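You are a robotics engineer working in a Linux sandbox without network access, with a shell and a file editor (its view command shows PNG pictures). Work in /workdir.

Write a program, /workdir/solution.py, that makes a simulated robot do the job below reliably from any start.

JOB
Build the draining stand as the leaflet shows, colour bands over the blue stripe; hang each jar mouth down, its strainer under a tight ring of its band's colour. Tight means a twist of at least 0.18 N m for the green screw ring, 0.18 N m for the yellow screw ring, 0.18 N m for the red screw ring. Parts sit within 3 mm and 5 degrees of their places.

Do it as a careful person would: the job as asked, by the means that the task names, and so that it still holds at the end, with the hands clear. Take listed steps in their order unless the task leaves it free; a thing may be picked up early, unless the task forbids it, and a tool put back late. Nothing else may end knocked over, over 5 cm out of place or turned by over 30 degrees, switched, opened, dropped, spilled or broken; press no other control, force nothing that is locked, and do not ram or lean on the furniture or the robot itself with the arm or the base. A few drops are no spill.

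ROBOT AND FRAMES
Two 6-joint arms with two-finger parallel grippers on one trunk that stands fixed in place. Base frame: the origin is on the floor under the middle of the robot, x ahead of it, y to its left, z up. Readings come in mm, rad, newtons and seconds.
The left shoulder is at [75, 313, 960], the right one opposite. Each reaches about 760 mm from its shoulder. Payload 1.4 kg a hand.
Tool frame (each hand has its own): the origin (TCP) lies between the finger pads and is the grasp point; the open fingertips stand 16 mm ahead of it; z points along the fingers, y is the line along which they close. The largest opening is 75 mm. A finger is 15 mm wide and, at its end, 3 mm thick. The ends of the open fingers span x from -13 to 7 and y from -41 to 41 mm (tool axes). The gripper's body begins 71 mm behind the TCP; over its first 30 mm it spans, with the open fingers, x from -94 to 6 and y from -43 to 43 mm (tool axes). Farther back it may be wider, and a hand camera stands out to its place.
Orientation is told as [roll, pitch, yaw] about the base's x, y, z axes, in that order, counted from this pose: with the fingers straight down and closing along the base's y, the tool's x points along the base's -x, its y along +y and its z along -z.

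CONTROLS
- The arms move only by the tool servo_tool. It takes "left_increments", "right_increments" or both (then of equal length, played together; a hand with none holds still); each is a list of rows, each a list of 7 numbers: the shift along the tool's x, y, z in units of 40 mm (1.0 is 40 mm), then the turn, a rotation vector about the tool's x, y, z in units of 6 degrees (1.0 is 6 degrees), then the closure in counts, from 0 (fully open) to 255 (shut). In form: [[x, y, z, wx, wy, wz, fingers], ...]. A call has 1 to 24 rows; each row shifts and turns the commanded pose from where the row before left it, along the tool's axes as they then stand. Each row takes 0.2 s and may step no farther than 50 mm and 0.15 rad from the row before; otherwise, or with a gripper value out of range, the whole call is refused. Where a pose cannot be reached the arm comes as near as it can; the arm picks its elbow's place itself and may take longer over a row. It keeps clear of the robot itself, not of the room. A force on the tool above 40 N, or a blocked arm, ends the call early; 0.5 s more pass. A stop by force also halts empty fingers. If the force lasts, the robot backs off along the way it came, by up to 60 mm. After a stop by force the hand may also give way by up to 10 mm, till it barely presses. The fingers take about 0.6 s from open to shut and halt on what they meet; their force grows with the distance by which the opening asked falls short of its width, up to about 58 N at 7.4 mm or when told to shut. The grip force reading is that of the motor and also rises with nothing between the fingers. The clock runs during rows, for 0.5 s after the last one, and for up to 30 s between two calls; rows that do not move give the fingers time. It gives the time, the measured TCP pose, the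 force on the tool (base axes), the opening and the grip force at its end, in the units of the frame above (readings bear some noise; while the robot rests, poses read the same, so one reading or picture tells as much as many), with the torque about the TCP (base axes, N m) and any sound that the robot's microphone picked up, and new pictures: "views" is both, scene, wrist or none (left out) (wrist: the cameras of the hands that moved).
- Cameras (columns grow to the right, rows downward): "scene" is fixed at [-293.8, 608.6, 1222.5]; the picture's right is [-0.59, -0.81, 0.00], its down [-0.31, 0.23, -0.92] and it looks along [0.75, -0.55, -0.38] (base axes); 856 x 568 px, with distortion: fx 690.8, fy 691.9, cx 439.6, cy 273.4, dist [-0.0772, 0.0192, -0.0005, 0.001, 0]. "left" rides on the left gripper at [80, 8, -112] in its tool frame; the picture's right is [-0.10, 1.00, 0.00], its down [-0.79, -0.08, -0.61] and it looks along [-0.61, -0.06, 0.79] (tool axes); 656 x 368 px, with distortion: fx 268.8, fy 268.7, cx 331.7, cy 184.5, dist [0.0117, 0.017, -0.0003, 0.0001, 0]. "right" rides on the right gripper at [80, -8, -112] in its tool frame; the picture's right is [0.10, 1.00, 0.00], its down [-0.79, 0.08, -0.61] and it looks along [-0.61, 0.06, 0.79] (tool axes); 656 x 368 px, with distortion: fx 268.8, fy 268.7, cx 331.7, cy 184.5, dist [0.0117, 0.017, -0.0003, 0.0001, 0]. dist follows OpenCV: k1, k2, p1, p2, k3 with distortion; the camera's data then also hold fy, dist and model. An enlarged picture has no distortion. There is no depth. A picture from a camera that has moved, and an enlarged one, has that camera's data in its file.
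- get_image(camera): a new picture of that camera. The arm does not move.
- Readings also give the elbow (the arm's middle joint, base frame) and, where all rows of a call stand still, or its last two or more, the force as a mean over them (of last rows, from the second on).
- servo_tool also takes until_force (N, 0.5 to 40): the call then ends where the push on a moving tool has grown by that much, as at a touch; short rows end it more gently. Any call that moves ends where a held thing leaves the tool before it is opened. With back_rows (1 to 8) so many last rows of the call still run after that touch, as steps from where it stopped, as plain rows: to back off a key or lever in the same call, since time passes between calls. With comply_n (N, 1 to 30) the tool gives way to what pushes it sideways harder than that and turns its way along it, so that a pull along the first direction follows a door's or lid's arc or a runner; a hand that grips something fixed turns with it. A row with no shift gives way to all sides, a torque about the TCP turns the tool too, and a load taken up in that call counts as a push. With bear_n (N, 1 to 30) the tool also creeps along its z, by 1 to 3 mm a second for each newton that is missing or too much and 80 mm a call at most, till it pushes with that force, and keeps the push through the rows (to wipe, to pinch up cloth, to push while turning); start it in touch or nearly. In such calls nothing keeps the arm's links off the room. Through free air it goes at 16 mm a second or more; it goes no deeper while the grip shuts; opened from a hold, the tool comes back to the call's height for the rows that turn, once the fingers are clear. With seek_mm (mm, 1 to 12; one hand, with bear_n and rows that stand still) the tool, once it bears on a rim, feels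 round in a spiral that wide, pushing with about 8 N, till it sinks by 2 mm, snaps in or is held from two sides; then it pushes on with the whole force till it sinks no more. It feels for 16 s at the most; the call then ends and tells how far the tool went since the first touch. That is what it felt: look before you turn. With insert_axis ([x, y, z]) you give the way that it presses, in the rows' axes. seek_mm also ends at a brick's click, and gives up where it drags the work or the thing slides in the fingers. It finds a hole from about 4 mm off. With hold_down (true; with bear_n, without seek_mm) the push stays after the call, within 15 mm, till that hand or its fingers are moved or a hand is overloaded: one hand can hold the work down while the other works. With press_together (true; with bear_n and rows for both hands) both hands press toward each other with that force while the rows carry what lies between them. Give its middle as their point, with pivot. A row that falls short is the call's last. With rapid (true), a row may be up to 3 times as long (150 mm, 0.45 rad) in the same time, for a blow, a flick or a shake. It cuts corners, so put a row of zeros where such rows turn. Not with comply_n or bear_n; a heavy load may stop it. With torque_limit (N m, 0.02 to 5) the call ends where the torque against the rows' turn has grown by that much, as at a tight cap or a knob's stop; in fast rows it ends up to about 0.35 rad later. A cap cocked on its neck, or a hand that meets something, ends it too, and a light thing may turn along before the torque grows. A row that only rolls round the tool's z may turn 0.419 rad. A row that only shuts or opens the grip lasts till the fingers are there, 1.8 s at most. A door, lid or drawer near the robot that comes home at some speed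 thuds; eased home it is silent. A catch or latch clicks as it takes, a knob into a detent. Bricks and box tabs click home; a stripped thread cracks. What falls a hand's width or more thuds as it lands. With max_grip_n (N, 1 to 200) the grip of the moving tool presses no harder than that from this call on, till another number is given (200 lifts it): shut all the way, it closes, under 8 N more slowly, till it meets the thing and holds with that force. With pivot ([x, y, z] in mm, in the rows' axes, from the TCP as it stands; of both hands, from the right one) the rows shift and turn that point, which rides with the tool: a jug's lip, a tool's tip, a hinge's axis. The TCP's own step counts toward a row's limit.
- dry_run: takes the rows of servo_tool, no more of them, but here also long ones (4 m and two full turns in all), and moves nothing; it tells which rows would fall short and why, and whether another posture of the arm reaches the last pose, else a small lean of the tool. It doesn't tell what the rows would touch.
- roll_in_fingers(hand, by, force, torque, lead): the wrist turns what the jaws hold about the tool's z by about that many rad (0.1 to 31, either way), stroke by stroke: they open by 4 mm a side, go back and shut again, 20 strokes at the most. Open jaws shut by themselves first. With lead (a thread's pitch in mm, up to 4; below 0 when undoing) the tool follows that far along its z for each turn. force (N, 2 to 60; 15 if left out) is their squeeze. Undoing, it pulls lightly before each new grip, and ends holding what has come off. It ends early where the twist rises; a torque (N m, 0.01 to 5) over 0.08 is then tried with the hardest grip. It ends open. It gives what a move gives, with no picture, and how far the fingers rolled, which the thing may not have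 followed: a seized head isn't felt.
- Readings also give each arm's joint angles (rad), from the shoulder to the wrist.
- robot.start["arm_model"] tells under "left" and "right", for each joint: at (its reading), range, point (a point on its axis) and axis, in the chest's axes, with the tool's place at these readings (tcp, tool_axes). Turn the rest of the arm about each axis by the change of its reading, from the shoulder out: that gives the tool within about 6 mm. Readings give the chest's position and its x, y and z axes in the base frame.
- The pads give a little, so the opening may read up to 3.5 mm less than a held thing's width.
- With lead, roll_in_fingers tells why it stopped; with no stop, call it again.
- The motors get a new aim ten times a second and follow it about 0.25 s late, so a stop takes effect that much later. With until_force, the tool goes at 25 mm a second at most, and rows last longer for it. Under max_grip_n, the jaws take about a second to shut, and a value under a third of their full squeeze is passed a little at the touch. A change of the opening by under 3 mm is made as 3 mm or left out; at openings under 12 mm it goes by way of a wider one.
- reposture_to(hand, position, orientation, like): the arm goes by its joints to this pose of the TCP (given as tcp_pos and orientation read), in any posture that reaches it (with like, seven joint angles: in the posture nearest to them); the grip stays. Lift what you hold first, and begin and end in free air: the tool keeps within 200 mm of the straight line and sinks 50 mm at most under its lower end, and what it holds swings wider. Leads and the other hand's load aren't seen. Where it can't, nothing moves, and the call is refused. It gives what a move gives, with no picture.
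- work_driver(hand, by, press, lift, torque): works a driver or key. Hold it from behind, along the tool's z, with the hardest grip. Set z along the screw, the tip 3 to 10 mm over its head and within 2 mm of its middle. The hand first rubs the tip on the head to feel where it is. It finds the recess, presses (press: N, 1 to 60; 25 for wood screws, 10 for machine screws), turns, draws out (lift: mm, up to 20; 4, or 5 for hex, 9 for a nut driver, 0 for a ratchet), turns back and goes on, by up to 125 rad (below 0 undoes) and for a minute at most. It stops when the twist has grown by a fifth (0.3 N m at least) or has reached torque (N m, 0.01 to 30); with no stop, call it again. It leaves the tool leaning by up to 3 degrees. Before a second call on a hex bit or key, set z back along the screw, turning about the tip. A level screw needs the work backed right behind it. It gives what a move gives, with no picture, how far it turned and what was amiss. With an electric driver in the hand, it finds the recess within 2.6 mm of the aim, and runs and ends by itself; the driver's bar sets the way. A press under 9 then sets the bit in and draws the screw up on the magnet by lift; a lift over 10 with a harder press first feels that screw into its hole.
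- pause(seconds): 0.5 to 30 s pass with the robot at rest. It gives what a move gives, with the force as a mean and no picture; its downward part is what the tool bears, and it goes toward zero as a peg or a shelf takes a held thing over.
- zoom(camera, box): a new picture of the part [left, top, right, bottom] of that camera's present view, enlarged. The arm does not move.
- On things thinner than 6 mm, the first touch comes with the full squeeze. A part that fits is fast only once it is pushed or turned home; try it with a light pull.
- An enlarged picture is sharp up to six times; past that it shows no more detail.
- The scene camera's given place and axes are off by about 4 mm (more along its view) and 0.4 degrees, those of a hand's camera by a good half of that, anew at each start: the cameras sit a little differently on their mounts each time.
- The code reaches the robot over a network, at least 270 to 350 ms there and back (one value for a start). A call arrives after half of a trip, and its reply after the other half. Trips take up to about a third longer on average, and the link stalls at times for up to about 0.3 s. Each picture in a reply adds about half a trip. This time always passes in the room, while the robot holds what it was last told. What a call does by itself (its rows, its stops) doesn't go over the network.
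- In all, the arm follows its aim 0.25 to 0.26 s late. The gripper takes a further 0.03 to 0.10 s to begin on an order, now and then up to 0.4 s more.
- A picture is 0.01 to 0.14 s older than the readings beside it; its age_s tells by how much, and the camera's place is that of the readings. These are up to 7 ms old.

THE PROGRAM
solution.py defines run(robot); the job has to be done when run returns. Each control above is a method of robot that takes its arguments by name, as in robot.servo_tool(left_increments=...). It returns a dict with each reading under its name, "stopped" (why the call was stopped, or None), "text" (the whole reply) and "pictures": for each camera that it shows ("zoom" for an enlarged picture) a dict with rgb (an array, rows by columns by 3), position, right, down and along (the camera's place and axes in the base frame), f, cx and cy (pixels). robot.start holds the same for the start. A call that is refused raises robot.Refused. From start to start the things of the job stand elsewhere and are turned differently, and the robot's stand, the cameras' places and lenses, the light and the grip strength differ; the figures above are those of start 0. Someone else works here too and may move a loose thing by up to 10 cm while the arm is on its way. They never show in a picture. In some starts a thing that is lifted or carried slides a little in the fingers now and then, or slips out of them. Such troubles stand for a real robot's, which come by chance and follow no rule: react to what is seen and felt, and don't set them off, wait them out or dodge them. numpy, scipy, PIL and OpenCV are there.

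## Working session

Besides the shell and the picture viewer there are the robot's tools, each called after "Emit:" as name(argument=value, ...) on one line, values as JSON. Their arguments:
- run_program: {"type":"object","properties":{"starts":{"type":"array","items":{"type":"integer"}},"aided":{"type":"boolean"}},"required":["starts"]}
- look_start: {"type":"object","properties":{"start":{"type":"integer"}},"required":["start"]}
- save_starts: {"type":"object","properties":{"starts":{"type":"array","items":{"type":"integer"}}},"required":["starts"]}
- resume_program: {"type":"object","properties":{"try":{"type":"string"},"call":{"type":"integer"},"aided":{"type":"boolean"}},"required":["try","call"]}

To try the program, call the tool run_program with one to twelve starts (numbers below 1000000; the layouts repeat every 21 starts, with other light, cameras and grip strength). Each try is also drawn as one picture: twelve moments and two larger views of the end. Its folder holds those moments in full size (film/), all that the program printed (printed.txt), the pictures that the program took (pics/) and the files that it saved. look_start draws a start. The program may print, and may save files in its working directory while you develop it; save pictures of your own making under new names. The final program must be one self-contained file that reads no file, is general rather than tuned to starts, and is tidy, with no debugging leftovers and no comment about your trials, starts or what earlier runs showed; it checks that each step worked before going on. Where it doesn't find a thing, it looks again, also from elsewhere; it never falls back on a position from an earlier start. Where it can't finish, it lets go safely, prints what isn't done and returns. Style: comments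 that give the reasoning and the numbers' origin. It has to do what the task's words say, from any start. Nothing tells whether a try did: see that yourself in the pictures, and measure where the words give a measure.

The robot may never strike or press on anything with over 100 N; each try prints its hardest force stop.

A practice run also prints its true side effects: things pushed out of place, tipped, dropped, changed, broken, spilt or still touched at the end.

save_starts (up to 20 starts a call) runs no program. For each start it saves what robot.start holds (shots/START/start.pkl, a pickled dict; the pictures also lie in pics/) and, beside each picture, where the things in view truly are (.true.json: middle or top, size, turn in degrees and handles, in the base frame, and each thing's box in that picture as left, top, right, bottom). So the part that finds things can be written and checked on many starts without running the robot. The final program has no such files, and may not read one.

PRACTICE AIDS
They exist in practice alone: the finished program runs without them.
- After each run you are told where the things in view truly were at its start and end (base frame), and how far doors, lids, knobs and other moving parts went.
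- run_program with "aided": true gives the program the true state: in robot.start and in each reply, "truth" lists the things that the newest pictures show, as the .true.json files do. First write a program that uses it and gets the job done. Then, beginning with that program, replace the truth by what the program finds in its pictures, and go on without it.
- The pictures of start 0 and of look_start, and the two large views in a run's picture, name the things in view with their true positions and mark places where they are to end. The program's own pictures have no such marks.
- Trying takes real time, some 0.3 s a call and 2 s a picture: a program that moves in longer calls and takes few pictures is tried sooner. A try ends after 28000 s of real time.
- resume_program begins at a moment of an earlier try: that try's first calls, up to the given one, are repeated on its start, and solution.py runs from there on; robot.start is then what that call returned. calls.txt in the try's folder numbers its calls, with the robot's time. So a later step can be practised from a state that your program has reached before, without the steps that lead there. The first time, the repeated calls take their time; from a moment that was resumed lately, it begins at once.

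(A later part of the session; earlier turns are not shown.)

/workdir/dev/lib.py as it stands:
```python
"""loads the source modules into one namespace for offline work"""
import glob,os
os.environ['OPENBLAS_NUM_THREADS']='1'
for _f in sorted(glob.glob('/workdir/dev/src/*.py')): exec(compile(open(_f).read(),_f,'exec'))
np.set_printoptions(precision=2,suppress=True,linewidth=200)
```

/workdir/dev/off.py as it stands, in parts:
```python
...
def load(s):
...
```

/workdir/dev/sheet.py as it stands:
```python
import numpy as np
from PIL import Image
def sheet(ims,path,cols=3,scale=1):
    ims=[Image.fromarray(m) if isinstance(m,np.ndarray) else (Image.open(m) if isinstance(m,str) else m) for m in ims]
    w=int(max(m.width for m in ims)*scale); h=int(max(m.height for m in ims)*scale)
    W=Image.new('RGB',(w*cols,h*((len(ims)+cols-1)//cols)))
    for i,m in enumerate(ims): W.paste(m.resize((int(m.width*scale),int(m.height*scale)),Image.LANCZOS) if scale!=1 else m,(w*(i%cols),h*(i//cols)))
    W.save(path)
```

View /workdir/view/a.png

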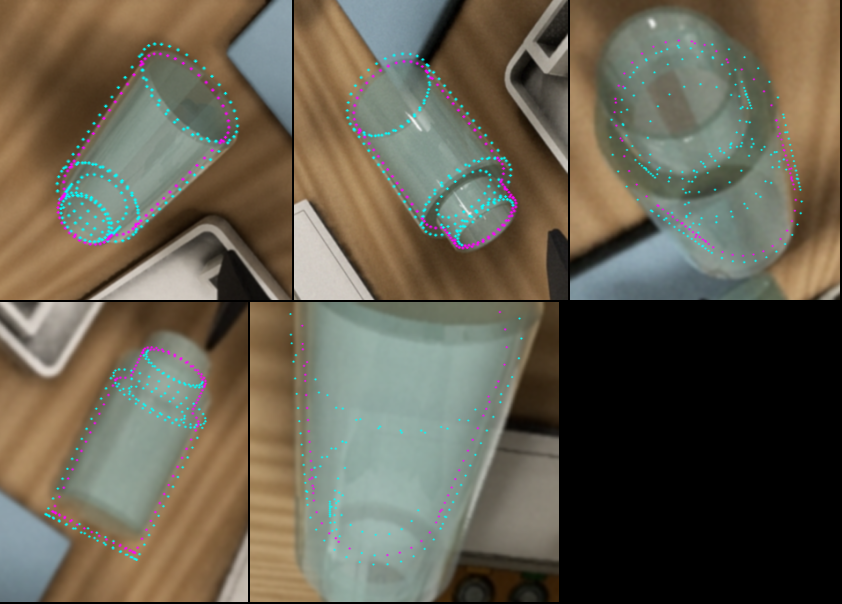

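```bash
cd /workdir/dev; cat show.py devrun.py lg.py; cat src/30_shapes.py
```

```text
from devrun import *
def load(f):
    views,things,est,table=pickle.load(open(f,'rb')); return views,things,est,table
def big(v,things,others,scale=2,crop=None,dots=True):
    im=cv2.resize(v.image,None,fx=scale,fy=scale,interpolation=cv2.INTER_CUBIC); P=[]
    for s in sightings([v],things,others):
        for q,sd in zip(s.locate()[1],s.side):
            P.append(q)
            if dots: cv2.circle(im,tuple((((q+.5)*scale-.5)*16).astype(int)),16,(255,0,255) if sd else (0,255,255),-1,cv2.LINE_AA,4)
    if crop and P:
        P=np.array(P)*scale; a=np.maximum(P.min(0)-crop,0).astype(int); b=(P.max(0)+crop).astype(int); im=im[a[1]:b[1],a[0]:b[0]]
    return im
def sheet(ims,cols,h,name='/workdir/view/a.png'):
    ims=[cv2.resize(i,None,fx=h/i.shape[0],fy=h/i.shape[0],interpolation=cv2.INTER_AREA if h<i.shape[0] else cv2.INTER_CUBIC) for i in ims]
    rows=[np.hstack([np.pad(i,((0,h+2-i.shape[0]),(0,2),(0,0))) for i in ims[k:k+cols]]) for k in range(0,len(ims),cols)]; W=max(r.shape[1] for r in rows)
    cv2.imwrite(name,np.vstack([np.pad(r,((0,0),(0,W-r.shape[1]),(0,0))) for r in rows])[...,::-1])
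"""development harness: counts calls, traces fits, compares with the truth, saves checkpoints"""
import lib
from lib import *
import pickle,time,sys,traceback
lib.Thing.seat=None; lib.Arm.shyness=0.0
KINDS={'drip dish':'dish','holed bar':'bar','stand leg':'leg','sprouting jar':'jar','mesh strainer':'strainer','draining stand parts board':'board','draining stand leaflet':'leaflet','napkin':'cloth'}
SS=np.array([1,1,1,1/DEG,1/DEG,1/DEG])
class Abort(BaseException): pass
LIMIT=[1900,85*60]
class Spy:
    def __init__(s,robot,n=0): s.t0=time.time(); s.r=robot; s.n=n; s.start=robot.start; s.Refused=robot.Refused; s.truth=robot.start.get('truth',[]); s.t=0; s.log=open('trace.txt','w',buffering=1)
    def __getattr__(s,k):
        f=getattr(s.r,k)
        def g(**kw):
            if s.n>LIMIT[0] or time.time()-s.t0>LIMIT[1]: raise Abort
            r=f(**kw); s.n+=1
            if r.get('truth'): s.truth=r['truth']
            s.t=r.get('time',s.t)
            o={a:b for a,b in kw.items() if 'increments' not in a}
            for h in HANDS:
                if h+'_increments' in kw or kw.get('hand')==h:
                    R=np.array(kw.get(h+'_increments',[[0]*7]))
                    s.log.write('%d %.0fs %s %s rows %d sum %s grip %d -> p %s w %.1f f %s t %s %s\n'%(s.n,s.t,k,h[0],len(R),(R[:,:6].sum(0)*[40,40,40,6,6,6]).round(1),R[-1,6],r[h+'_tcp_pos'],r[h+'_grip_width'],r.get(h+'_mean force',r[h+'_ft_force']),r[h+'_torque'],o or ''))
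            if r.get('stopped') or 'sound' in r or 'short' in r.get('text','') or 'out of reach' in r.get('text','') or 'heard' in r.get('text',''): 
                m=[l for l in r['text'].split('\n') if not l.startswith(('left_','right_','chest','time','truth'))]; s.log.write('   !! %s\n'%m); open('say.txt','a').write('   !! %d %s\n'%(s.n,m))
            return r
        return g
def overlay(v,things,others):
    im=v.image.copy()
    for s in sightings([v],things,others):
        for q,sd in zip(s.locate()[1],s.side): cv2.circle(im,tuple((q*16).astype(int)),16,(255,0,255) if sd else (0,255,255),-1,cv2.LINE_AA,4)
    return im
def say(w,*a):
    t='[%d %.0fs] '%(w.robot.n,w.robot.t)+' '.join(map(str,a)); w.robot.log.write('# '+t+'\n')
    with open('say.txt','a') as f: f.write(t+'\n')
def fixes(seen):
    o=''
    for f in seen:
        for s in f.seen:
            m=difference(f.thing.seen_from(f.view),f.view.camera@f.pose); u=unit(f.thing.seen_from(f.view)[:3,3]-f.view.camera[:3,3])
            o+='%s:%s %d %.0f%% (%.1f %.1f c%.0f) '%(f.view.stance.arm.hand[0],f.thing.kind[:4],len(s.edges),100*(s.misses()<s.reach/2.5).mean(),norm(cross(m[:3],u)),m[:3]@u,m@f.sureness@m)
    return o
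def trace(w,what,*a):
    if what=='recognise':
        thing,trial,merit,views=a; say(w,'recognise',thing.kind,'held' if thing.holder else thing.pose[:3,3].round(),'merit %.2f'%merit,(difference(thing.pose,trial.pose)*SS).round(1))
        for v in views: cv2.imwrite('r%04d%s%s.jpg'%(w.robot.n,thing.kind[:3],v.stance.arm.hand[0]),overlay(v,[trial],w.besides(thing))[...,::-1])
        keep(w,'r%04d%s'%(w.robot.n,thing.kind[:3]),views,[thing])
    elif what=='measure':
        things,seen,views=a
        say(w,'measure',fixes(seen),'wob',*[(v.stance.wobble*SS).round(1) for v in views])
        for v in views: cv2.imwrite('m%04d%s.jpg'%(w.robot.n,v.stance.arm.hand[0]),overlay(v,things,w.things)[...,::-1])
        keep(w,'m%04d'%w.robot.n,views,things)
    elif what=='seek':
        kind,hint,at,fits,views=a
        say(w,'seek',kind,'%.2f'%hint,at.round(),[(round(float(m),2),p.round()) for m,p in fits])
        for i,v in enumerate(views[-2:]): cv2.imwrite('s%04d%s%d.jpg'%(w.robot.n,kind[:3],i),v.image[...,::-1])
        keep(w,'s%04d%s'%(w.robot.n,kind[:3]),views[-4:],w.things)
    else: say(w,what,*a)
KEEP=True
def keep(w,name,views,things):
    if KEEP:
        maps=[v.maps for v in views]
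        for v in views: v.maps={}
        pickle.dump((views,things,w.estimate,w.table),open(name+'.pkl','wb'))
        for v,m in zip(views,maps): v.maps=m
_note=lib.Body.note
def note(w,reply):
    _note(w,reply)
_play=lib.Body.play
def play(w,aims,**o):
    r=_play(w,aims,**o)
    with open('lag.txt','a') as f:
        for a in aims: f.write(' '.join(map(str,[w.robot.n,HANDS.index(a.hand),*a.aim,*a.angles,*a.force,*a.torque]))+'\n')
    return r
lib.Body.play=play
lib.Handler.trace=trace
def save(w,name):
    d={k:v for k,v in w.__dict__.items() if k not in('robot','reply')}; d['n']=w.robot.n
    pickle.dump(d,open('state_%s.pkl'%name,'wb')); say(w,'saved',name)
def restore(cls,robot,path):
    d=pickle.load(open(path,'rb')); w=cls.__new__(cls); w.robot=Spy(robot,d.pop('n')); w.__dict__.update(d); w.reply=robot.start
    return w
def truth(w,*kinds):
    return [(t['name'][:14],t['centre'],t.get('yaw'),t.get('tilt')) for t in w.robot.truth if any(k in t['name'] for k in kinds)]

def wrap(cls,name,state=False):
    f=getattr(cls,name)
    def g(w,*a,**k):
        say(w,'>>',name,*[getattr(x,'hand',None) or getattr(x,'kind',None) or (x if isinstance(x,(str,Exception)) else '') for x in a])
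        if state: save(w,'%04d_%s'%(w.robot.n,name))
        try: return f(w,*a,**k)
        except Exception as e:
            if not getattr(e,'told',0):
                e.told=1; say(w,'XX',name,repr(e)); w.robot.log.write(traceback.format_exc())
            raise
    g.__name__=name; setattr(cls,name,g)
for n in ('clear_site','hang_jar','inspect','finish','cap_jar','look_closer','start_thread'): wrap(lib.Job,n,n in('hang_jar','clear_site','inspect'))
for n in ('recover','find_again','hunt','views_of'): wrap(lib.Searcher,n)
for n in ('put','pick','draw_in','stow','hand_over','withdraw'): wrap(lib.Handler,n)
_fe=lib.Job.take_stock
def take_stock(w):
    v=_fe(w); say(w,'stock',[(t.kind[:4],t.colour[:3] if t.colour else '',t.pose[:3,3].round().astype(int).tolist()) for t in w.things if t.kind in GRIPS or t.kind=='dish'],w.holes); return v
lib.Job.take_stock=take_stock
def main(robot):
    w=Job(Spy(robot)); t0=time.process_time()
    try: undone=w.work()
    except Abort:
        say(w,'ABORT'); print('ABORT',w.robot.n); return
    except Exception:
        say(w,'CRASH',traceback.format_exc()); print(traceback.format_exc()[-600:]); return
    say(w,'END',undone,'cpu %.0f'%(time.process_time()-t0)); print('END',undone,w.robot.n,'calls')
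    verdict(w,robot)
def verdict(w,robot):
    tr=robot.get_image(camera='scene').get('truth')
    if not tr: return
    pickle.dump(tr,open('end_truth.pkl','wb'))
    bar=[t for t in tr if t['name']=='holed bar']; dish=[t for t in tr if t['name']=='drip dish']
    if bar and dish:
        F=pose(dish[0]['centre'][:2]+[0])@turn(2,dish[0]['yaw']*DEG)
        say(w,'VERDICT',[(t['name'].split()[-1 if 'ring' not in t['name'] else 0],local(F,np.array(t['centre'])).round(1).tolist(),t['tilt']) for t in tr if t['name'].split()[-1] in('bar','leg','jar','strainer','ring')])
def wake(robot,path,n):
    views,things,est,table=pickle.load(open(path,'rb'))
    w=Job.__new__(Job); w.robot=Spy(robot,n); w.reply=robot.start; w.arms=est.arms; w.estimate=est; w.table=table
    w.random=np.random.default_rng(0); w.tight=set(); w.holes={}; w.screwer=None
    return w,things
import sys,re
run,a,b=sys.argv[1],int(sys.argv[2]),int(sys.argv[3]); full=len(sys.argv)>4
for l in open(f'/workdir/runs/{run}/'+('trace.txt' if full else 'say.txt')):
    m=re.match(r'(?:# )?\s*(?:!! )?\[?(\d+) ',l)
    if m and a<=int(m.group(1)) <=b and not re.search(r'\] (saved|measure|off)' if not full else r'\] (saved|measure)',l): print(l.rstrip().replace('servo_tool ','').replace('recognise','rec')[:170])

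# ----------------------------------------------------------------------------------------------------------------
# Shapes. One model of each part serves to find it, to tell what it hides and to keep clear of it. The outer sizes
# are the parts' own; the finer ones (chamfers, slots, necks) were measured in enlarged pictures.
# ----------------------------------------------------------------------------------------------------------------

TABLE = 735.0  # height of the table top; the calibration puts the arms' feet where this holds
BOARD = 10.0  # thickness of the two blue boards
SOCKET_X, SOCKET_TOP, SOCKET_FLOOR, DISH_FLOOR = 124.0, 23.0, 4.5, 3.0
LEG_HALF, LEG_SHOULDER = 40.5, 26.5  # from the leg's middle to its ends, and to the shoulder that bears the bar
BAR_HALF = 4.0
BAR_HEIGHT = SOCKET_FLOOR + LEG_HALF + LEG_SHOULDER + BAR_HALF  # of its middle, in the finished stand
HOLES, BANDS = (-74.0, 0.0, 74.0), ("green", "yellow", "red")  # the holes' places along the bar; the bands' colours
JAR_HALF, JAR_RADIUS, JAR_SHOULDER, NECK_RADIUS = 51.0, 28.0, 33.0, 19.0
STRAINER_HALF, FLANGE = 6.5, 2.0
RING_HALF, RING_LIP = 8.0, 3.0
MESH_TOP = JAR_HALF + FLANGE  # heights over a jar's middle: of its strainer's top, and of its tight ring's middle
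RING_HOME = MESH_TOP + RING_LIP - RING_HALF


class Convex:
    """A convex body, less the convex holes that are cut through it."""

    def __init__(self, corners, holes=()):
        self.corners = np.asarray(corners, float)
        planes = np.unique(ConvexHull(self.corners).equations.round(6), axis=0)
        self.normals, self.offsets, self.holes = planes[:, :3].T, planes[:, 3], holes

    def distance(self, points):
        """Below zero inside; outside it is never more than the true distance."""
        d = (points @ self.normals + self.offsets).max(-1)
        for hole in self.holes:
            d = np.maximum(d, -hole.distance(points))
        return d

    def span(self, eye, rays):
        """Where the lines eye + t * rays enter and leave the body."""
        slope = rays @ self.normals
        t = -(eye @ self.normals + self.offsets) / np.where(np.abs(slope) < 1e-9, 1e-9, slope)
        return np.where(slope < -1e-9, t, -1e9).max(-1), np.where(slope >= -1e-9, t, 1e9).min(-1)

    def hides(self, eye, points, skin):
        """Whether more than skin mm of the body lie between the eye and each point."""
        length = norm(points - eye)
        rays = (points - eye) / length[:, None]
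        enter, leave = self.span(eye, rays)
        enter, leave = np.maximum(enter, 0), np.minimum(leave, length)
        depth = leave - enter
        for hole in self.holes:
            a, b = hole.span(eye, rays)
            depth -= np.maximum(np.minimum(b, leave) - np.maximum(a, enter), 0)
        return depth > skin


def box(a, b, z0, z1, x=0.0, y=0.0, holes=()):
    return Convex(list(itertools.product((x - a, x + a), (y - b, y + b), (z0, z1))), holes)


def drum(radius, z0, z1, x=0.0, holes=()):
    return Convex(np.vstack([circle(radius, z, 20, x)[:, :3] for z in (z0, z1)]), holes)


def line(a, b, step=5.0, margin=1.5):
    """Points along an edge, each followed by the edge's direction."""
    a, b = np.array(a, float), np.array(b, float)
    length = norm(b - a)
    count = max(1, round((length - 2 * margin) / step))
    along = margin + (np.arange(count) + 0.5) / count * (length - 2 * margin)
    return np.c_[a + along[:, None] * unit(b - a), np.tile(unit(b - a), (count, 1))]


def rectangle(a, b, z, x=0.0, y=0.0, **spacing):
    corners = [(x - a, y - b, z), (x + a, y - b, z), (x + a, y + b, z), (x - a, y + b, z)]
    return np.vstack([line(p, q, **spacing) for p, q in zip(corners, corners[1:] + corners[:1])])


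def uprights(a, b, z0, z1, x=0.0, **spacing):
    return np.vstack([line((x + i * a, j * b, z0), (x + i * a, j * b, z1), **spacing) for i in (-1, 1) for j in (-1, 1)])


def circle(radius, z, count=32, x=0.0):
    a = np.arange(count) * 2 * np.pi / count
    return np.c_[x + radius * np.cos(a), radius * np.sin(a), z + 0 * a, -np.sin(a), np.cos(a), 0 * a]


class Rest:
    """One way to lie: turned by so many quarter turns about x or y, with the origin at this height. level is the
    height at which its cross-section is easiest to see, and it looks the same again after a spin of period.
    risk is the cost of putting a part down that way."""

    def __init__(self, about, quarters, height, level, period, risk=np.inf):
        self.pose = shifted(turn(about, quarters * np.pi / 2), height * UP)
        self.level, self.period, self.risk = level, period * DEG, risk


class Shape:
    """bodies: its solid. edges: its sharp edges. sides: (radius, z0, z1) of its round walls, whose outline depends
    on where the eye is. rests: the ways in which it can lie on a level top, the usual one first. coloured, opaque:
    how many of the bodies, if not all, show its colour, and hide its own far edges."""

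    def __init__(self, bodies, edges=(), sides=(), rests=(), coloured=None, opaque=None):
        self.bodies, self.sides, self.rests = bodies, sides, rests
        self.coloured, self.opaque = bodies[:coloured], bodies[:opaque]
        self.edges = np.vstack([np.zeros((0, 6)), *edges])
        self.corners = np.vstack([body.corners for body in bodies])
        self.radius = norm(self.corners).max()
        self.round = bool(sides)

    def distance(self, points):
        return np.min([body.distance(points) for body in self.bodies], axis=0)

    def hides(self, eye, points, skin=0.8):
        return np.any([body.hides(eye, points, skin) for body in self.bodies], axis=0)

    def filling(self):
        """Points some 12 mm apart that stand for the solid when it is carried."""
        low, high = self.corners.min(0), self.corners.max(0)
        points = np.c_[tuple(grid(*[np.linspace(a, b, 2 + int((b - a) / 14)) for a, b in zip(low, high)]))]
        return np.vstack([self.corners[::2], points[np.abs(self.distance(points) + 1) < 3]])

    def outline(self, eye):
        edges = [self.edges]
        for radius, z0, z1 in self.sides:
            if norm(eye[:2]) > 1.1 * radius:
                for a in np.arctan2(eye[1], eye[0]) + np.array([-1, 1]) * np.arccos(radius / norm(eye[:2])):
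                    x, y = radius * np.cos(a), radius * np.sin(a)
                    edges.append(line((x, y, z0), (x, y, z1), step=max(2.0, (z1 - z0) / 14), margin=0.5))
        return np.vstack(edges)


ENDS = (-SOCKET_X, SOCKET_X)
LEAFLET = np.array([(x, y, z) for x in (-210, 210) for y, z in ((-96, 6), (51.5, 263.5), (-40, 6))])
# A jar is clear, with walls 2.5 mm thick. Its inner edges show best, and its colour only within them.
JAR_INSIDE, JAR_NECK = drum(25.8, -48.5, 30.5), drum(NECK_RADIUS, 30, JAR_HALF)
JAR_BODY = drum(JAR_RADIUS, -JAR_HALF, JAR_SHOULDER)
JAR_RIMS = [circle(r, z) for r, z in ((JAR_RADIUS, -JAR_HALF), (25.4, -48), (25.4, 30), (JAR_RADIUS, JAR_SHOULDER))]
JAR_WALLS = [(JAR_RADIUS, -JAR_HALF, JAR_SHOULDER), (25.4, -48, 30)]
RING_RIMS = [(14.8, RING_HALF), (22.2, RING_HALF), (23.2, -RING_HALF)]
STANDING, LYING = Rest(0, 0, JAR_HALF, 45, 0, 0), Rest(0, 1, JAR_RADIUS, JAR_RADIUS, 360, 1)
SHAPES = {
    "trunk": Shape(  # the robot's own platform, mast and shoulders, with the 12 mm that it keeps from them by itself
        [box(242, 452, 700, 877, -65), drum(102, 0, 2000, -122)]
        + [Convex(drum(70, 860, 1002).corners + foot * [1, 1, 0]) for foot in FOOT.values()]),
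    "board": Shape(
        [box(135, 150, BOARD - 1.5, BOARD), box(135, 150, 0, BOARD)], [rectangle(135, 150, BOARD, step=10, margin=5)],
        rests=[Rest(0, 0, 0, 9.5, 180)], coloured=1),
    "leaflet": Shape(  # an A3 card that leans back by 30 degrees on a prop
        [Convex(LEAFLET), Convex([(x, y, z) for x in (-208, 208) for y, z in ((-80, 0), (96, 0), (56, 255))])],
        [line(*LEAFLET[list(ends)], step=12) for ends in ((0, 3), (0, 1), (3, 4), (1, 4))],
        rests=[Rest(2, -1.5, 0, 6.5, 90)], coloured=1),  # it faces the robot
    "holder": Shape([box(11, 30.5, -LEG_HALF, 12 - LEG_HALF)]),  # these two are told in the frame of the part on them
    "trestles": Shape([box(4, 37, -20, -BAR_HALF, x) for x in (-106, 106)]),
    "unknown": Shape([box(500, 900, 0, 80, 630)]),  # where things may stand that haven't been seen
    "cloth": Shape([box(105, 52, 0, 55)], rests=[Rest(0, 0, 0, 15, 180)]),
    "dish": Shape(
        [box(141, 54, 0, 13.7, holes=[box(136.7, 49.7, DISH_FLOOR, 99)])]
        + [box(10.3, 30.3, 0, SOCKET_TOP, x, holes=[box(6.4, 26.4, DISH_FLOOR, 99, x)]) for x in ENDS],
        [rectangle(a, b, z, step=7, margin=10) for a, b, z in ((141, 54, 13.7), (136.7, 49.7, 13.7), (141, 54, 0))]
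        + [rectangle(a, b, SOCKET_TOP, x, step=3, margin=2) for x in ENDS for a, b in ((10.3, 30.3), (6.4, 26.4))],
        rests=[Rest(0, 0, 0, 2.5, 180)]),
    "leg": Shape(
        [box(5, 25, -LEG_HALF, LEG_SHOULDER), box(5, 14, LEG_SHOULDER, 37.5), box(3.5, 12, 37.5, LEG_HALF)],
        [uprights(5, 25, -LEG_HALF, LEG_SHOULDER, step=4), uprights(5, 14, LEG_SHOULDER, 37.5, step=3, margin=1),
         rectangle(3.5, 12, LEG_HALF, step=3), rectangle(5, 25, -LEG_HALF, step=3)]
        + [rectangle(5, 5.5, LEG_SHOULDER, y=y, step=3) for y in (-19.5, 19.5)],
        rests=[Rest(0, 0, LEG_HALF, 45, 180, 1.5), Rest(1, 1, 5, 9, 360, 0), Rest(0, 1, 25, 30, 360)]),
    "bar": Shape(
        [box(138, 37, -BAR_HALF, BAR_HALF, holes=[drum(24.6, -99, 99, x) for x in HOLES]
             + [box(5.7, 14.8, -99, 99, x) for x in ENDS])],
        [rectangle(138, 37, z, step=7) for z in (-BAR_HALF, BAR_HALF)]
        + [circle(24.5, BAR_HALF, 28, x) for x in HOLES]
        + [rectangle(5.7, 14.8, BAR_HALF, x, step=3) for x in ENDS],
        rests=[Rest(0, 0, 20, 23, 180), Rest(0, 0, BAR_HALF, 7, 180, 0)]),  # it comes on trestles, 16 mm high
    "ring": Shape(
        [drum(23, -RING_HALF, 5.5, holes=[drum(19.5, -9, 5)]), drum(21.8, 5, RING_HALF, holes=[drum(14.7, 4, 9)])],
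        [circle(r, z) for r, z in RING_RIMS + [(19.7, -RING_HALF)]],
        [(23.2, -RING_HALF, 5)], [Rest(0, 0, RING_HALF, 14, 0, 0), Rest(0, 2, RING_HALF, 2, 0), Rest(0, 1, 23, 38, 360)]),
    "strainer": Shape(
        [drum(19, STRAINER_HALF - FLANGE, STRAINER_HALF), drum(15.9, -5.2, STRAINER_HALF - FLANGE),
         drum(14.5, -STRAINER_HALF, 0)],
        [circle(19.3, STRAINER_HALF), circle(19.3, STRAINER_HALF - FLANGE), circle(14, STRAINER_HALF),
         circle(14.7, -STRAINER_HALF)], [(15.9, -5, 4)],
        [Rest(0, 0, STRAINER_HALF, 12, 0, 0), Rest(0, 2, STRAINER_HALF, 1.5, 0)],
        coloured=1),  # the plug mirrors whatever it stands on
    "jar": Shape(
        [JAR_INSIDE, JAR_NECK, JAR_BODY],
        JAR_RIMS + [circle(NECK_RADIUS, JAR_HALF), circle(17.1, JAR_HALF), circle(17, 30, 20)],
        JAR_WALLS + [(NECK_RADIUS, JAR_SHOULDER + 2, JAR_HALF)],
        [STANDING, LYING, Rest(0, 2, JAR_HALF, 57, 0)], coloured=2, opaque=0),
    "capped jar": Shape(
        [drum(23, RING_HOME - 8, RING_HOME + 5.5), drum(21.8, RING_HOME + 5, RING_HOME + 8), JAR_INSIDE, JAR_NECK, JAR_BODY],
        JAR_RIMS + [circle(r, RING_HOME + z) for r, z in RING_RIMS],
        JAR_WALLS + [(23.2, RING_HOME - 8, RING_HOME + 5)],
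        [STANDING, LYING, Rest(0, 2, RING_HOME + RING_HALF, 57, 0)], coloured=4, opaque=2),
}

# The hand, in the tool's frame. A finger is a plate with a straight front edge (x = 7) and a back edge that flares
# toward the root; it thickens from 3 mm at the tip. Each row holds z, the back edge's x and the thickness.
FINGER = np.array([(17, -2, 3), (10, -8, 3.2), (2, -14, 3.6), (-8, -23, 6), (-18, -33, 9), (-30, -47, 13),
                   (-39, -68, 16), (-46, -97, 19), (-60, -97, 20)])
WIDEST = 75.0


def finger_balls():
    balls = []
    for z, back, thick in FINGER[:-1]:
        r = thick / 2
        for x in np.linspace(back + r, 7 - r, 2 + int((7 - back - 2 * r) / max(2.2 * r, 6))):
            balls.append((x, r, z - r * (z > 16), r + 0.3))
    return np.array(balls)


FINGER_BALLS = finger_balls()
HAND_BALLS = np.array(
    [(x, y, -68, 15) for x in (-82, -57, -32, -7) for y in (-32, 0, 32)]  # the plate that the fingers run on
    + [(-88, 0, -92, 17), (-44, 0, -98, 33), (-44, 0, -132, 33), (-44, 0, -166, 36)]  # the motors behind it
    + [(x, 0, -120, 8) for x in (-5, 12, 29, 46, 63)] + [(89, -5, -120, 18), (89, 5, -120, 18)])  # stick and camera
LINK_BALLS = (np.array([(0, 0, z, 45) for z in (-5, 60, 130, 200, 264)]),
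              np.array([(-60, 0, z, 38) for z in (50, 105, 160, 215)]),
              np.array([(0, 0, 0, 40), (-35, 0, 25, 38), (-55, 0, 64, 36), (-82, 0, 64, 36)]))


def hand_balls(tools, widths):
    """Centres and radii of balls that fill the hand, for tool poses with their openings."""
    balls = np.vstack([FINGER_BALLS, FINGER_BALLS * [1, -1, 1, 1], HAND_BALLS])
    sides = np.repeat([0.5, -0.5, 0], [len(FINGER_BALLS), len(FINGER_BALLS), len(HAND_BALLS)])
    apart = np.asarray(widths)[..., None] * tools[..., :3, 1]
    return carry(tools, balls[:, :3]) + sides[:, None] * apart[..., None, :], balls[:, 3]


def hand_shape(width, spare):
    """What of the hand its own camera can see, grown by spare mm."""
    bodies = [box(55 + spare, 62 + spare, -110, -50 + spare, -45)]
    for side, rows in itertools.product((-1, 1), (FINGER[:6], FINGER[5:])):
        bodies.append(Convex([(x, side * (width / 2 + y), z + spare * (z > 16)) for z, back, thick in rows
                              for x in (back - spare, 7 + spare) for y in (-spare / 3, thick + spare)]))
    return Shape(bodies)
```

```bash
cd /workdir/dev; cat src/50_pictures.py; ls /workdir/runs/026_start0 | head -40
```

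```text
# ----------------------------------------------------------------------------------------------------------------
# Pictures.
# ----------------------------------------------------------------------------------------------------------------


def ramp(value, zero, one):
    return np.clip((value - zero) / (one - zero), 0, 1)


def tints(rgb):
    """Brightness, warmth (red over blue) and greenness, as logarithms, so that shade changes only the first."""
    r, g, b = np.moveaxis(np.log(rgb.astype(np.float32) + 4), -1, 0)
    return np.stack([np.maximum(np.maximum(r, g), b), r - b, g - (r + b) / 2], -1)


def white_of(pictures):
    """A camera's tints for white, from the brightest nearly colourless pixels: dish, leaflet and walls."""
    t = np.vstack([tints(cv2.resize(p["rgb"], None, fx=0.25, fy=0.25, interpolation=cv2.INTER_AREA)).reshape(-1, 3)
                   for p in pictures])
    t = t[(np.abs(t[:, 1] - 0.07) < 0.27) & (np.abs(t[:, 2]) < 0.12)]
    return np.median(t[t[:, 0] > np.percentile(t[:, 0], 85)], 0)


# How well a pixel fits each colour, from its brightness v, warmth w and greenness g against white. The limits lie
# half way between the materials: (w, g) is about (0.45, 0.05) for the table, (0.8, 0.16) for the wooden parts,
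# (-0.23, 0.04) for the boards, (-0.1, 0.11) for the jars and (-0.05, -0.01) for the strainers' steel.
COLOURS = {
    "lit": lambda v, w, g: np.maximum(ramp(v, -1.6, -1.25), ramp(np.hypot(w, 2 * g), 0.5, 0.8) * ramp(v, -2.2, -1.8)),
    "table": lambda v, w, g: ramp(w, 0.18, 0.28) * ramp(w, 0.72, 0.62) * ramp(np.abs(g - 0.05), 0.07, 0.045),
    "blue": lambda v, w, g: ramp(w, -0.08, -0.16) * ramp(g, 0.085, 0.06),
    "white": lambda v, w, g: ramp(np.abs(w - 0.03), 0.19, 0.1) * ramp(np.abs(g), 0.065, 0.035) * ramp(v, -1.1, -0.7),
    "steel": lambda v, w, g: ramp(np.abs(w + 0.02), 0.15, 0.09) * ramp(g, 0.028, 0.008) * ramp(g, -0.08, -0.05),
    "jade": lambda v, w, g: ramp(g - 0.2 * np.maximum(w, 0), 0.05, 0.08) * ramp(w, 0.35, 0.25) * ramp(g, 0.3, 0.22),
    "wood": lambda v, w, g: ramp(w, 0.5, 0.68) * ramp(g, 0.085, 0.125) * ramp(g - 0.27 * w, 0.03, -0.02),
    "green": lambda v, w, g: ramp(g - 0.25 * np.maximum(w, 0), 0.22, 0.4) * ramp(w, 0.6, 0.4),
    "yellow": lambda v, w, g: ramp(w, 0.6, 0.9) * ramp(g - 0.25 * w, 0.0, 0.07),
    "red": lambda v, w, g: ramp(g, -0.1, -0.3),
}


class View:
    """One picture, with both arms as they stood when it was taken."""

    def __init__(self, picture, hand, stances):
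        self.stances, self.stance = stances, stances[hand]
        self.other = stances[HANDS[1 - HANDS.index(hand)]]
        self.image = cv2.GaussianBlur(picture["rgb"], (0, 0), 0.7)
        self.size = np.array(self.image.shape[1::-1])
        self.focal = np.array([picture["f"], picture.get("fy", picture["f"])])
        self.centre = np.array([picture["cx"], picture["cy"]])
        self.lens = picture.get("dist", np.zeros(5))
        self.maps = {}

    @property
    def camera(self):
        return self.stance.camera

    def project(self, points):
        p = local(self.camera, points)
        x, y = np.moveaxis(p[..., :2] / np.maximum(p[..., 2:], 1), -1, 0)
        k1, k2, p1, p2 = self.lens[:4]
        r2 = np.minimum(x * x + y * y, 4)
        k = 1 + k1 * r2 + k2 * r2 * r2
        return np.stack([x * k + 2 * p1 * x * y + p2 * (r2 + 2 * x * x),
                         y * k + 2 * p2 * x * y + p1 * (r2 + 2 * y * y)], -1) * self.focal + self.centre

    def within(self, pixels, border=3):
        return ((pixels > border) & (pixels < self.size - 1 - border)).all(-1)

    def colour(self, name):
        """How well each pixel fits a colour, or any of several, as in "green jade"."""
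        if name not in self.maps:
            t = tints(cv2.GaussianBlur(self.image, (0, 0), 0.7)) - self.stance.arm.white.astype(np.float32)
            v, w, g = np.moveaxis(t, -1, 0)
            shade = 1 - 0.35 * np.clip(v, -1.5, 0)  # the cameras' tone curve makes colours stronger in the shade
            fit = np.max([COLOURS[one](v, w / shade, g / shade) for one in name.split()], 0)
            self.maps[name] = (fit * (self.past_hands() if name == "lit" else self.colour("lit"))).astype(np.uint8)
        return self.maps[name]

    def past_hands(self):
        """A mask that is 255 where neither hand nor arm covers the picture."""
        mask = np.full(self.image.shape[:2], 255, np.uint8)
        for body in self.stance.own_hand.bodies:
            self.blank(mask, carry(self.stance.tool, body.corners))
        centres, radii = self.other.balls
        depths = local(self.camera, centres)[:, 2]
        for pixel, depth, radius in zip(self.project(centres), depths, radii):
            if depth > 60 and np.abs(pixel).max() < 1e4:
                cv2.circle(mask, pixel.astype(int).tolist(), int(self.focal[0] * (radius + 2) / depth), 0, -1)
        return mask

    def blank(self, mask, corners):
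        if local(self.camera, corners)[:, 2].min() > -60:
            pixels = np.clip(self.project(corners), -1e4, 1e4)
            cv2.fillConvexPoly(mask, cv2.convexHull(pixels.astype(np.int32)), 0)

    def sample(self, pixels, colour=None, screens=()):
        """The picture, or how well it fits a colour (0 to 1), at an array of pixels. Where one of the screens shows,
        no colour fits."""
        source = self.image if colour is None else self.colour(colour)
        for screen in screens:
            source = source.copy()
            self.blank(source, carry(screen.pose, screen.shape.corners))
        values = cv2.remap(source, pixels.astype(np.float32), None, cv2.INTER_LINEAR, borderMode=cv2.BORDER_REPLICATE)
        return values / np.float32(1 if colour is None else 255)

    def hands_hide(self, points):
        eye = self.camera[:3, 3]
        tool = self.stance.tool
        return self.stance.own_hand.hides(local(tool, eye), local(tool, points), 0.1) | behind(self.other.balls, eye, points)


def behind(balls, eye, points):
    centres, radii = balls
    length = norm(points - eye)[:, None]
    along = (points - eye) / length @ (centres - eye).T
    aside = norm(centres - eye) ** 2 - along ** 2
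    return ((aside < (radii + 3) ** 2) & (along > 0) & (along < length + 5)).any(1)


class Thing:
    """A thing on the table or in a hand. Its pose is told in the base frame, or in the tool's frame of its holder."""

    def __init__(self, kind, T, colour=None, holder=None):
        self.kind, self.pose, self.colour, self.holder = kind, T, colour, holder
        self.base = None  # the dish or jar that it has been fitted to, and that takes it along
        self.seat = None  # its pose in that base's frame, once it has been seen to sit there

    @property
    def shape(self):
        return SHAPES[self.kind]

    def copy(self):
        return Thing(self.kind, self.pose, self.colour, self.holder)

    def seen_from(self, view):
        return self.pose if self.holder is None else view.stances[self.holder.hand].tool @ self.pose

    def place(self):
        return self.pose if self.holder is None else self.holder.tool() @ self.pose

    def distance(self, points):
        return self.shape.distance(local(self.place(), points))


def hidden_by(things, view, points):
    """Which points lie behind one of the things or behind a hand."""
    eye = view.camera[:3, 3]
    hidden = view.hands_hide(points)
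    length = norm(points - eye)
    rays = (points - eye) / length[:, None]
    for thing in things:
        T = thing.seen_from(view)
        along = np.clip(rays @ (T[:3, 3] - eye), 0, length)
        near = ~hidden & (norm(eye + along[:, None] * rays - T[:3, 3]) < thing.shape.radius)
        if near.any():
            hidden[near] = thing.shape.hides(local(T, eye), local(T, points[near]), 1.5)
    return hidden


class Sighting:
    """The edges of one thing that one view should show, and where it does show them."""

    def __init__(self, view, thing, others):
        self.view, self.thing = view, thing
        T = thing.seen_from(view)
        eye = local(T, view.camera[:3, 3])
        edges = thing.shape.outline(eye)
        edges = edges[view.within(view.project(carry(T, edges[:, :3])))]
        # A point is on the outline where the sight line just beside it misses the thing; that tells its inner side.
        self.side = np.zeros(len(edges))
        if len(edges):
            points = edges[:, :3]
            beside = unit(cross(points - eye, edges[:, 3:])) * 1.2
            hits = [np.any([body.hides(eye, 2 * (points + k * beside) - eye, 0) for body in thing.shape.coloured], 0)
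                    for k in (1, -1)]
            keep = ~hidden_by([other for other in others if other is not thing], view, carry(T, points))
            for body in thing.shape.opaque:
                keep &= ~body.hides(eye, points, 0.8)
            edges, self.side = edges[keep], (1.0 * hits[0] - hits[1])[keep]
        self.edges = edges
        self.weight = np.zeros(len(edges))

    def locate(self):
        """The points in the base frame and in the picture, and the picture's direction across each edge."""
        T = self.thing.seen_from(self.view)
        points, along = carry(T, self.edges[:, :3]), self.edges[:, 3:] @ T[:3, :3].T
        beside = unit(cross(points - self.view.camera[:3, 3], along))
        pixels, ahead, across = self.view.project(np.stack([points, points + 0.1 * along, points + 0.1 * beside]))
        tangent = unit(ahead - pixels)
        normal = np.c_[-tangent[:, 1], tangent[:, 0]]
        scale = 10 * ((across - pixels) * normal).sum(1)
        return points, pixels, normal * np.sign(scale)[:, None], beside * np.abs(scale)[:, None]

    def axes(self):
        """Turns a change of the thing's pose, which for a held thing is told in the tool's axes, into the base's."""
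        holder = self.thing.holder
        return np.kron(np.eye(2), self.view.stances[holder.hand].tool[:3, :3] if holder else np.eye(3))

    def search(self, reach, by_colour):
        """Looks up to reach mm across each edge: for where the thing's colour ends, or else for any sharp step."""
        _, pixels, normal, slope = self.locate()
        self.reach = reach = max(3.0 if by_colour else 2.0, reach * np.median(norm(slope)))
        step = max(0.5, reach / 12)
        offsets = np.arange(-reach - 2 * step, reach + 2.1 * step, step)
        track = pixels[:, None] + normal[:, None] * offsets[:, None]
        if by_colour:
            fit = self.view.sample(track, self.thing.colour) - 0.5 * self.view.sample(track, "lit")
            gain = np.cumsum(fit * -self.side[:, None], 1)
            gain -= 0.02 * np.abs(offsets) / step
            best = np.clip(gain.argmax(1), 1, len(offsets) - 2)
            rows = np.arange(len(best))
            clear = np.minimum(gain[rows, best] - gain[rows, np.maximum(best - 3, 0)],
                               gain[rows, best] - gain[rows, np.minimum(best + 3, len(offsets) - 1)])
            found, self.weight = offsets[best] + step / 2, ramp(clear, 0.15, 0.6) * np.abs(self.side)
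        else:
            tangent = np.c_[-normal[:, 1], normal[:, 0]][:, None]
            profile = sum(self.view.sample(track + k * tangent) for k in (-1.5, 0, 1.5)) / 3
            slope = norm(profile[:, 2:] - profile[:, :-2]) / (2 * step)
            left, middle, right = slope[:, :-2], slope[:, 1:-1], slope[:, 2:]
            merit = ((middle >= left) & (middle >= right)) * np.sqrt(middle) * np.exp(-(offsets[2:-2] / reach) ** 2)
            at = np.arange(len(merit)), merit.argmax(1)
            bend = np.minimum(left[at] - 2 * middle[at] + right[at], -1e-6)
            found = offsets[2:-2][at[1]] + step * np.clip(0.5 * (left[at] - right[at]) / bend, -0.5, 0.5)
            self.weight = ramp(middle[at], 2.5, 8) * (merit[at] > 0)
        self.targets = pixels + normal * found[:, None]

    def equations(self, share, doubt):
        """Normal equations for a change of the thing's pose against the camera. Points that are off by more than
        this share of the reach count less and less; doubt is the error that all the points may have in common."""
        tolerance = share * self.reach
        points, pixels, normal, slope = self.locate()
        miss = ((self.targets - pixels) * normal).sum(1)
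        rows = np.c_[slope, cross(points - self.thing.seen_from(self.view)[:3, 3], slope)]
        weight = self.weight / (1 + (miss / tolerance) ** 2) ** 2 / (2 * tolerance) ** 2
        H = rows.T @ (rows * weight[:, None])
        # Distance shows only in the apparent size, and the model's size is true to some 0.3 mm.
        sight = np.r_[points.mean(0) - self.view.camera[:3, 3], 0, 0, 0] * 0.3 / self.thing.shape.radius
        damp = np.linalg.inv(np.eye(6) + H @ (np.diag(doubt ** 2) + np.outer(sight, sight)))
        return damp @ H, damp @ (rows.T @ (weight * miss))

    def steps(self, uncertainty, reach=30):
        """How sharply the picture changes at each of some places across each edge, and by how many of these places
        the edge shifts with a change of the thing's pose."""
        points, pixels, normal, slope = self.locate()
        rows = np.c_[slope, cross(points - self.thing.seen_from(self.view)[:3, 3], slope)] @ self.axes()
        step = max(0.8, np.median(norm(rows * uncertainty)) / 9)
        profile = self.view.sample(pixels[:, None] + normal[:, None] * step * np.arange(-reach - 1, reach + 2)[:, None])
        return np.sqrt(ramp(norm(profile[:, 2:] - profile[:, :-2]), 4, 90)).astype(np.float32), rows / step

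    def misses(self):
        _, pixels, normal, _ = self.locate()
        return np.where(self.weight > 0.3, np.abs(((self.targets - pixels) * normal).sum(1)), 99)

    def contrast(self):
        """For each point of the outline, how much more of the thing's colour lies just inside than just outside."""
        _, pixels, normal, slope = self.locate()
        inward = normal * (self.side * np.clip(2 * norm(slope), 2, 8))[:, None]
        track = np.stack([pixels + inward, pixels - inward], 1)
        colour, lit = self.view.sample(track, self.thing.colour), self.view.sample(track, "lit")
        return (colour[:, 0] - colour[:, 1])[(self.side != 0) & (lit[:, 0] > 0.5)]

calls.txt
end_truth.pkl
film
film.png
lag.txt
m0038.pkl
m0038l.jpg
m0038r.jpg
m0085.pkl
m0085l.jpg
m0111.pkl
m0111l.jpg
m0111r.jpg
m0115.pkl
m0115l.jpg
m0115r.jpg
m0137.pkl
m0137l.jpg
m0137r.jpg
m0142.pkl
m0142l.jpg
m0142r.jpg
m0157.pkl
m0157l.jpg
m0165.pkl
m0165l.jpg
m0179.pkl
m0179l.jpg
m0185.pkl
m0185l.jpg
m0209.pkl
m0209l.jpg
m0209r.jpg
m0218.pkl
m0218l.jpg
m0218r.jpg
m0242.pkl
m0242l.jpg
m0242r.jpg
m0250.pkl
```

```bash
cd /workdir/dev; cat off.py | head -40; python lg.py 026_start0 20 90; ls ../shots | tr '\n' ' '; python - <<'E'
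import json,glob
for n in range(21):
    fs=glob.glob(f'/workdir/shots/{n}/pics/*.true.json')
    seen={}
    for f in fs:
        d=json.load(open(f)); d=d if isinstance(d,list) else d.get('things',d.get('truth'))
        for t in d:
            if 'jar' in t['name']: seen[tuple(t['centre'])]=t.get('tilt')
    print(n,seen)
E
```

```text
"""offline helpers on survey logs"""
from lib import *
import pickle,time,sys,glob
from sheet import sheet
KINDS={'drip dish':'dish','holed bar':'bar','stand leg':'leg','sprouting jar':'jar','mesh strainer':'strainer','draining stand parts board':'board','draining stand leaflet':'leaflet','napkin':'napkin'}
def load(s):
    L=pickle.load(open(sorted(glob.glob(f'/workdir/survey/*_start{s}.pkl'))[-1],'rb')); st=L[0]
    arms={h:Arm(h,st) for h in HANDS}; views=[]
    for h in HANDS: arms[h].white=white_of([r['pictures'][h] for r in L])
    for r in L:
        for h in HANDS:
            a=arms[h]; a.angles=read_angles(r,h); a.aim=r['cmd'][h] if 'cmd' in r else a.angles
        S={h:Stance(arms[h]) for h in HANDS}
        views+=[View(r['pictures'][h],h,S) for h in HANDS]
    truth={}
    for r in L:
        for t in r['truth']: truth[(t['name'],tuple(np.round(np.array(t['centre'])/8)))]=t
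    tr=[]
    for t in truth.values():
        k='ring' if 'ring' in t['name'] else KINDS[t['name']]
        if not any(k==x['kind'] and norm(np.array(t['centre'])-x['centre'])<10 for x in tr): tr.append(dict(t,kind=k))
    return arms,views,tr
def overlay(v,things,others=None,scale=1):
    im=cv2.resize(v.image,None,fx=scale,fy=scale,interpolation=cv2.INTER_CUBIC)
    for s in sightings([v],things,things if others is None else others):
        for q,sd in zip(s.locate()[1],s.side): cv2.circle(im,tuple((((q+.5)*scale-.5)*16).astype(int)),14,(255,0,255) if sd else (0,255,255),-1,cv2.LINE_AA,4)
    return im
def true_thing(t):
    k=t['kind']; c=np.array(t['centre'],float)
    if k in('dish','board','leaflet','napkin'): c[2]=TABLE
    if k=='leg': c[2]=785.5
    if k=='strainer' and not t['tilt']: c[2]+=.5
    T=pose(c)@turn(2,t.get('yaw',0)*DEG)@turn(0,t.get('tilt',0)*DEG)
    return Thing(k,T,{'board':'blue','dish':'white','bar':'wood','leg':'wood','jar':'jade','strainer':'steel','leaflet':'white','napkin':'white'}.get(k) or t['name'].split()[0])
def truth_cal(s):
    arms,views,tr=load(s); est=Estimate(arms)
    for t in tr:
        if t['kind'] in SHAPES and t['kind']!='napkin' and not t['tilt']: est.add(true_thing(t),spread(.4,.3,.02,.4))
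    est.adjust(views,est.all('board'),[(r,True) for r in(40,30,24,18,12,8,5,4)])
    est.covariance[:48,:48]=Estimate(arms).covariance; est.covariance[:48,48:]=0; est.covariance[48:,:48]=0
[20 59s] stock [('dish', 'whi', [545, 87, 735]), ('bar', 'woo', [518, 488, 765]), ('ring', 'gre', [345, 223, 743]), ('ring', 'yel', [414, 382, 753]), ('ring', 'red', [505
[20 59s] >> look_closer
[27 104s] seek jar 0.46 [650. -50. 763.] [(0.35, array([651., -57., 761.]))]
[27 104s] >> clear_site
[27 104s] >> pick left jar jar
[27 104s] pick left jar 38.0 2.3669721459748896 51.55879541162902
[35 131s] rec jar [651. -57. 761.] merit 0.40 [-2.2 -3.4  1.1 -3.   0.1 -3.5]
[47 148s] XX pick Mishap('the left hand has met something')
[47 148s] >> recover the left hand has met something
[51 155s] >> clear_site
[51 155s] >> pick left jar jar
[51 155s] pick left jar 38.0 2.716724068279952 52.88971259736727
[55 166s] rec jar [648. -60. 763.] merit 0.20 [ 1.6 -2.4  0.1  0.   0.  -0.1]
[55 166s] XX pick Lost("the jar isn't where it was")
[55 166s] >> recover the jar isn't where it was
[66 186s] rec jar [648. -60. 763.] merit 0.20 [-0.7 -0.8  0.  -0.  -0.   0. ]
[66 186s] >> find_again jar
[66 186s] >> hunt jar jade
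[78 208s] seek jar 0.54 [722.  18. 763.] [(0.56, array([721.,  16., 763.]))]
[78 208s] >> clear_site
[78 208s] >> pick left jar jar
[78 208s] pick left jar 38.0 2.8835049940688444 59.393636284357996
[83 224s] rec jar [721.  16. 763.] merit 0.73 [-0.3  1.3 -0.  -0.   0.  -0.2]
0 1 10 11 12 13 14 15 16 17 18 19 2 20 3 4 5 6 7 8 9 0 {(425.0, 72.0, 786.0): 0, (646.0, -256.0, 796.0): 0, (644.0, -43.0, 762.0): 90}
1 {(592.0, -356.0, 786.0): 0, (519.0, -199.0, 796.0): 0, (448.0, -374.0, 796.0): 0}
2 {(311.0, 2.0, 786.0): 0, (349.0, -224.0, 796.0): 0, (349.0, -92.0, 796.0): 0}
3 {(670.0, -147.0, 781.0): 65, (414.0, -181.0, 796.0): 0, (544.0, -446.0, 786.0): 0}
4 {(552.0, 212.0, 786.0): 0, (392.0, -89.0, 796.0): 0, (290.0, -132.0, 796.0): 0}
5 {(508.0, -36.0, 763.0): 90, (279.0, -20.0, 762.0): 90, (425.0, -344.0, 796.0): 0}
6 {(534.0, -172.0, 796.0): 0, (364.0, -262.0, 796.0): 0, (550.0, -340.0, 762.0): 90}
7 {(610.0, 43.0, 786.0): 0, (647.0, -204.0, 762.0): 90, (494.0, -175.0, 796.0): 0}
8 {(639.0, -201.0, 796.0): 0, (413.0, -53.0, 786.0): 0, (387.0, -153.0, 796.0): 0}
9 {(535.0, -85.0, 796.0): 0, (373.0, -33.0, 796.0): 0, (409.0, -348.0, 762.0): 90}
10 {(309.0, -14.0, 786.0): 0, (603.0, -108.0, 786.0): 0, (446.0, -384.0, 796.0): 0}
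11 {(611.0, -70.0, 786.0): 0, (527.0, -316.0, 796.0): 0, (323.0, -186.0, 796.0): 0}
12 {(640.0, -217.0, 786.0): 0, (413.0, -382.0, 762.0): 90, (546.0, -75.0, 796.0): 0}
13 {(666.0, -142.0, 763.0): 90, (407.0, -239.0, 796.0): 0, (597.0, 1.0, 786.0): 0}
14 {(656.0, -223.0, 796.0): 0, (441.0, -450.0, 790.0): 11, (744.0, -335.0, 762.0): 90}
15 {(662.0, 263.0, 786.0): 0, (388.0, -252.0, 796.0): 0, (562.0, -363.0, 762.0): 90}
16 {(248.0, -53.0, 786.0): 0, (495.0, -270.0, 796.0): 0, (391.0, -451.0, 786.0): 0}
17 {(643.0, 53.0, 786.0): 0, (381.0, -160.0, 796.0): 0, (743.0, -246.0, 762.0): 90}
18 {(611.0, -9.0, 786.0): 0, (411.0, -240.0, 796.0): 0, (426.0, -333.0, 796.0): 0}
19 {(601.0, 5.0, 786.0): 0, (685.0, -167.0, 762.0): 90, (573.0, -270.0, 796.0): 0}
20 {(628.0, -367.0, 762.0): 90, (490.0, -375.0, 796.0): 0, (258.0, -214.0, 796.0): 0}
```

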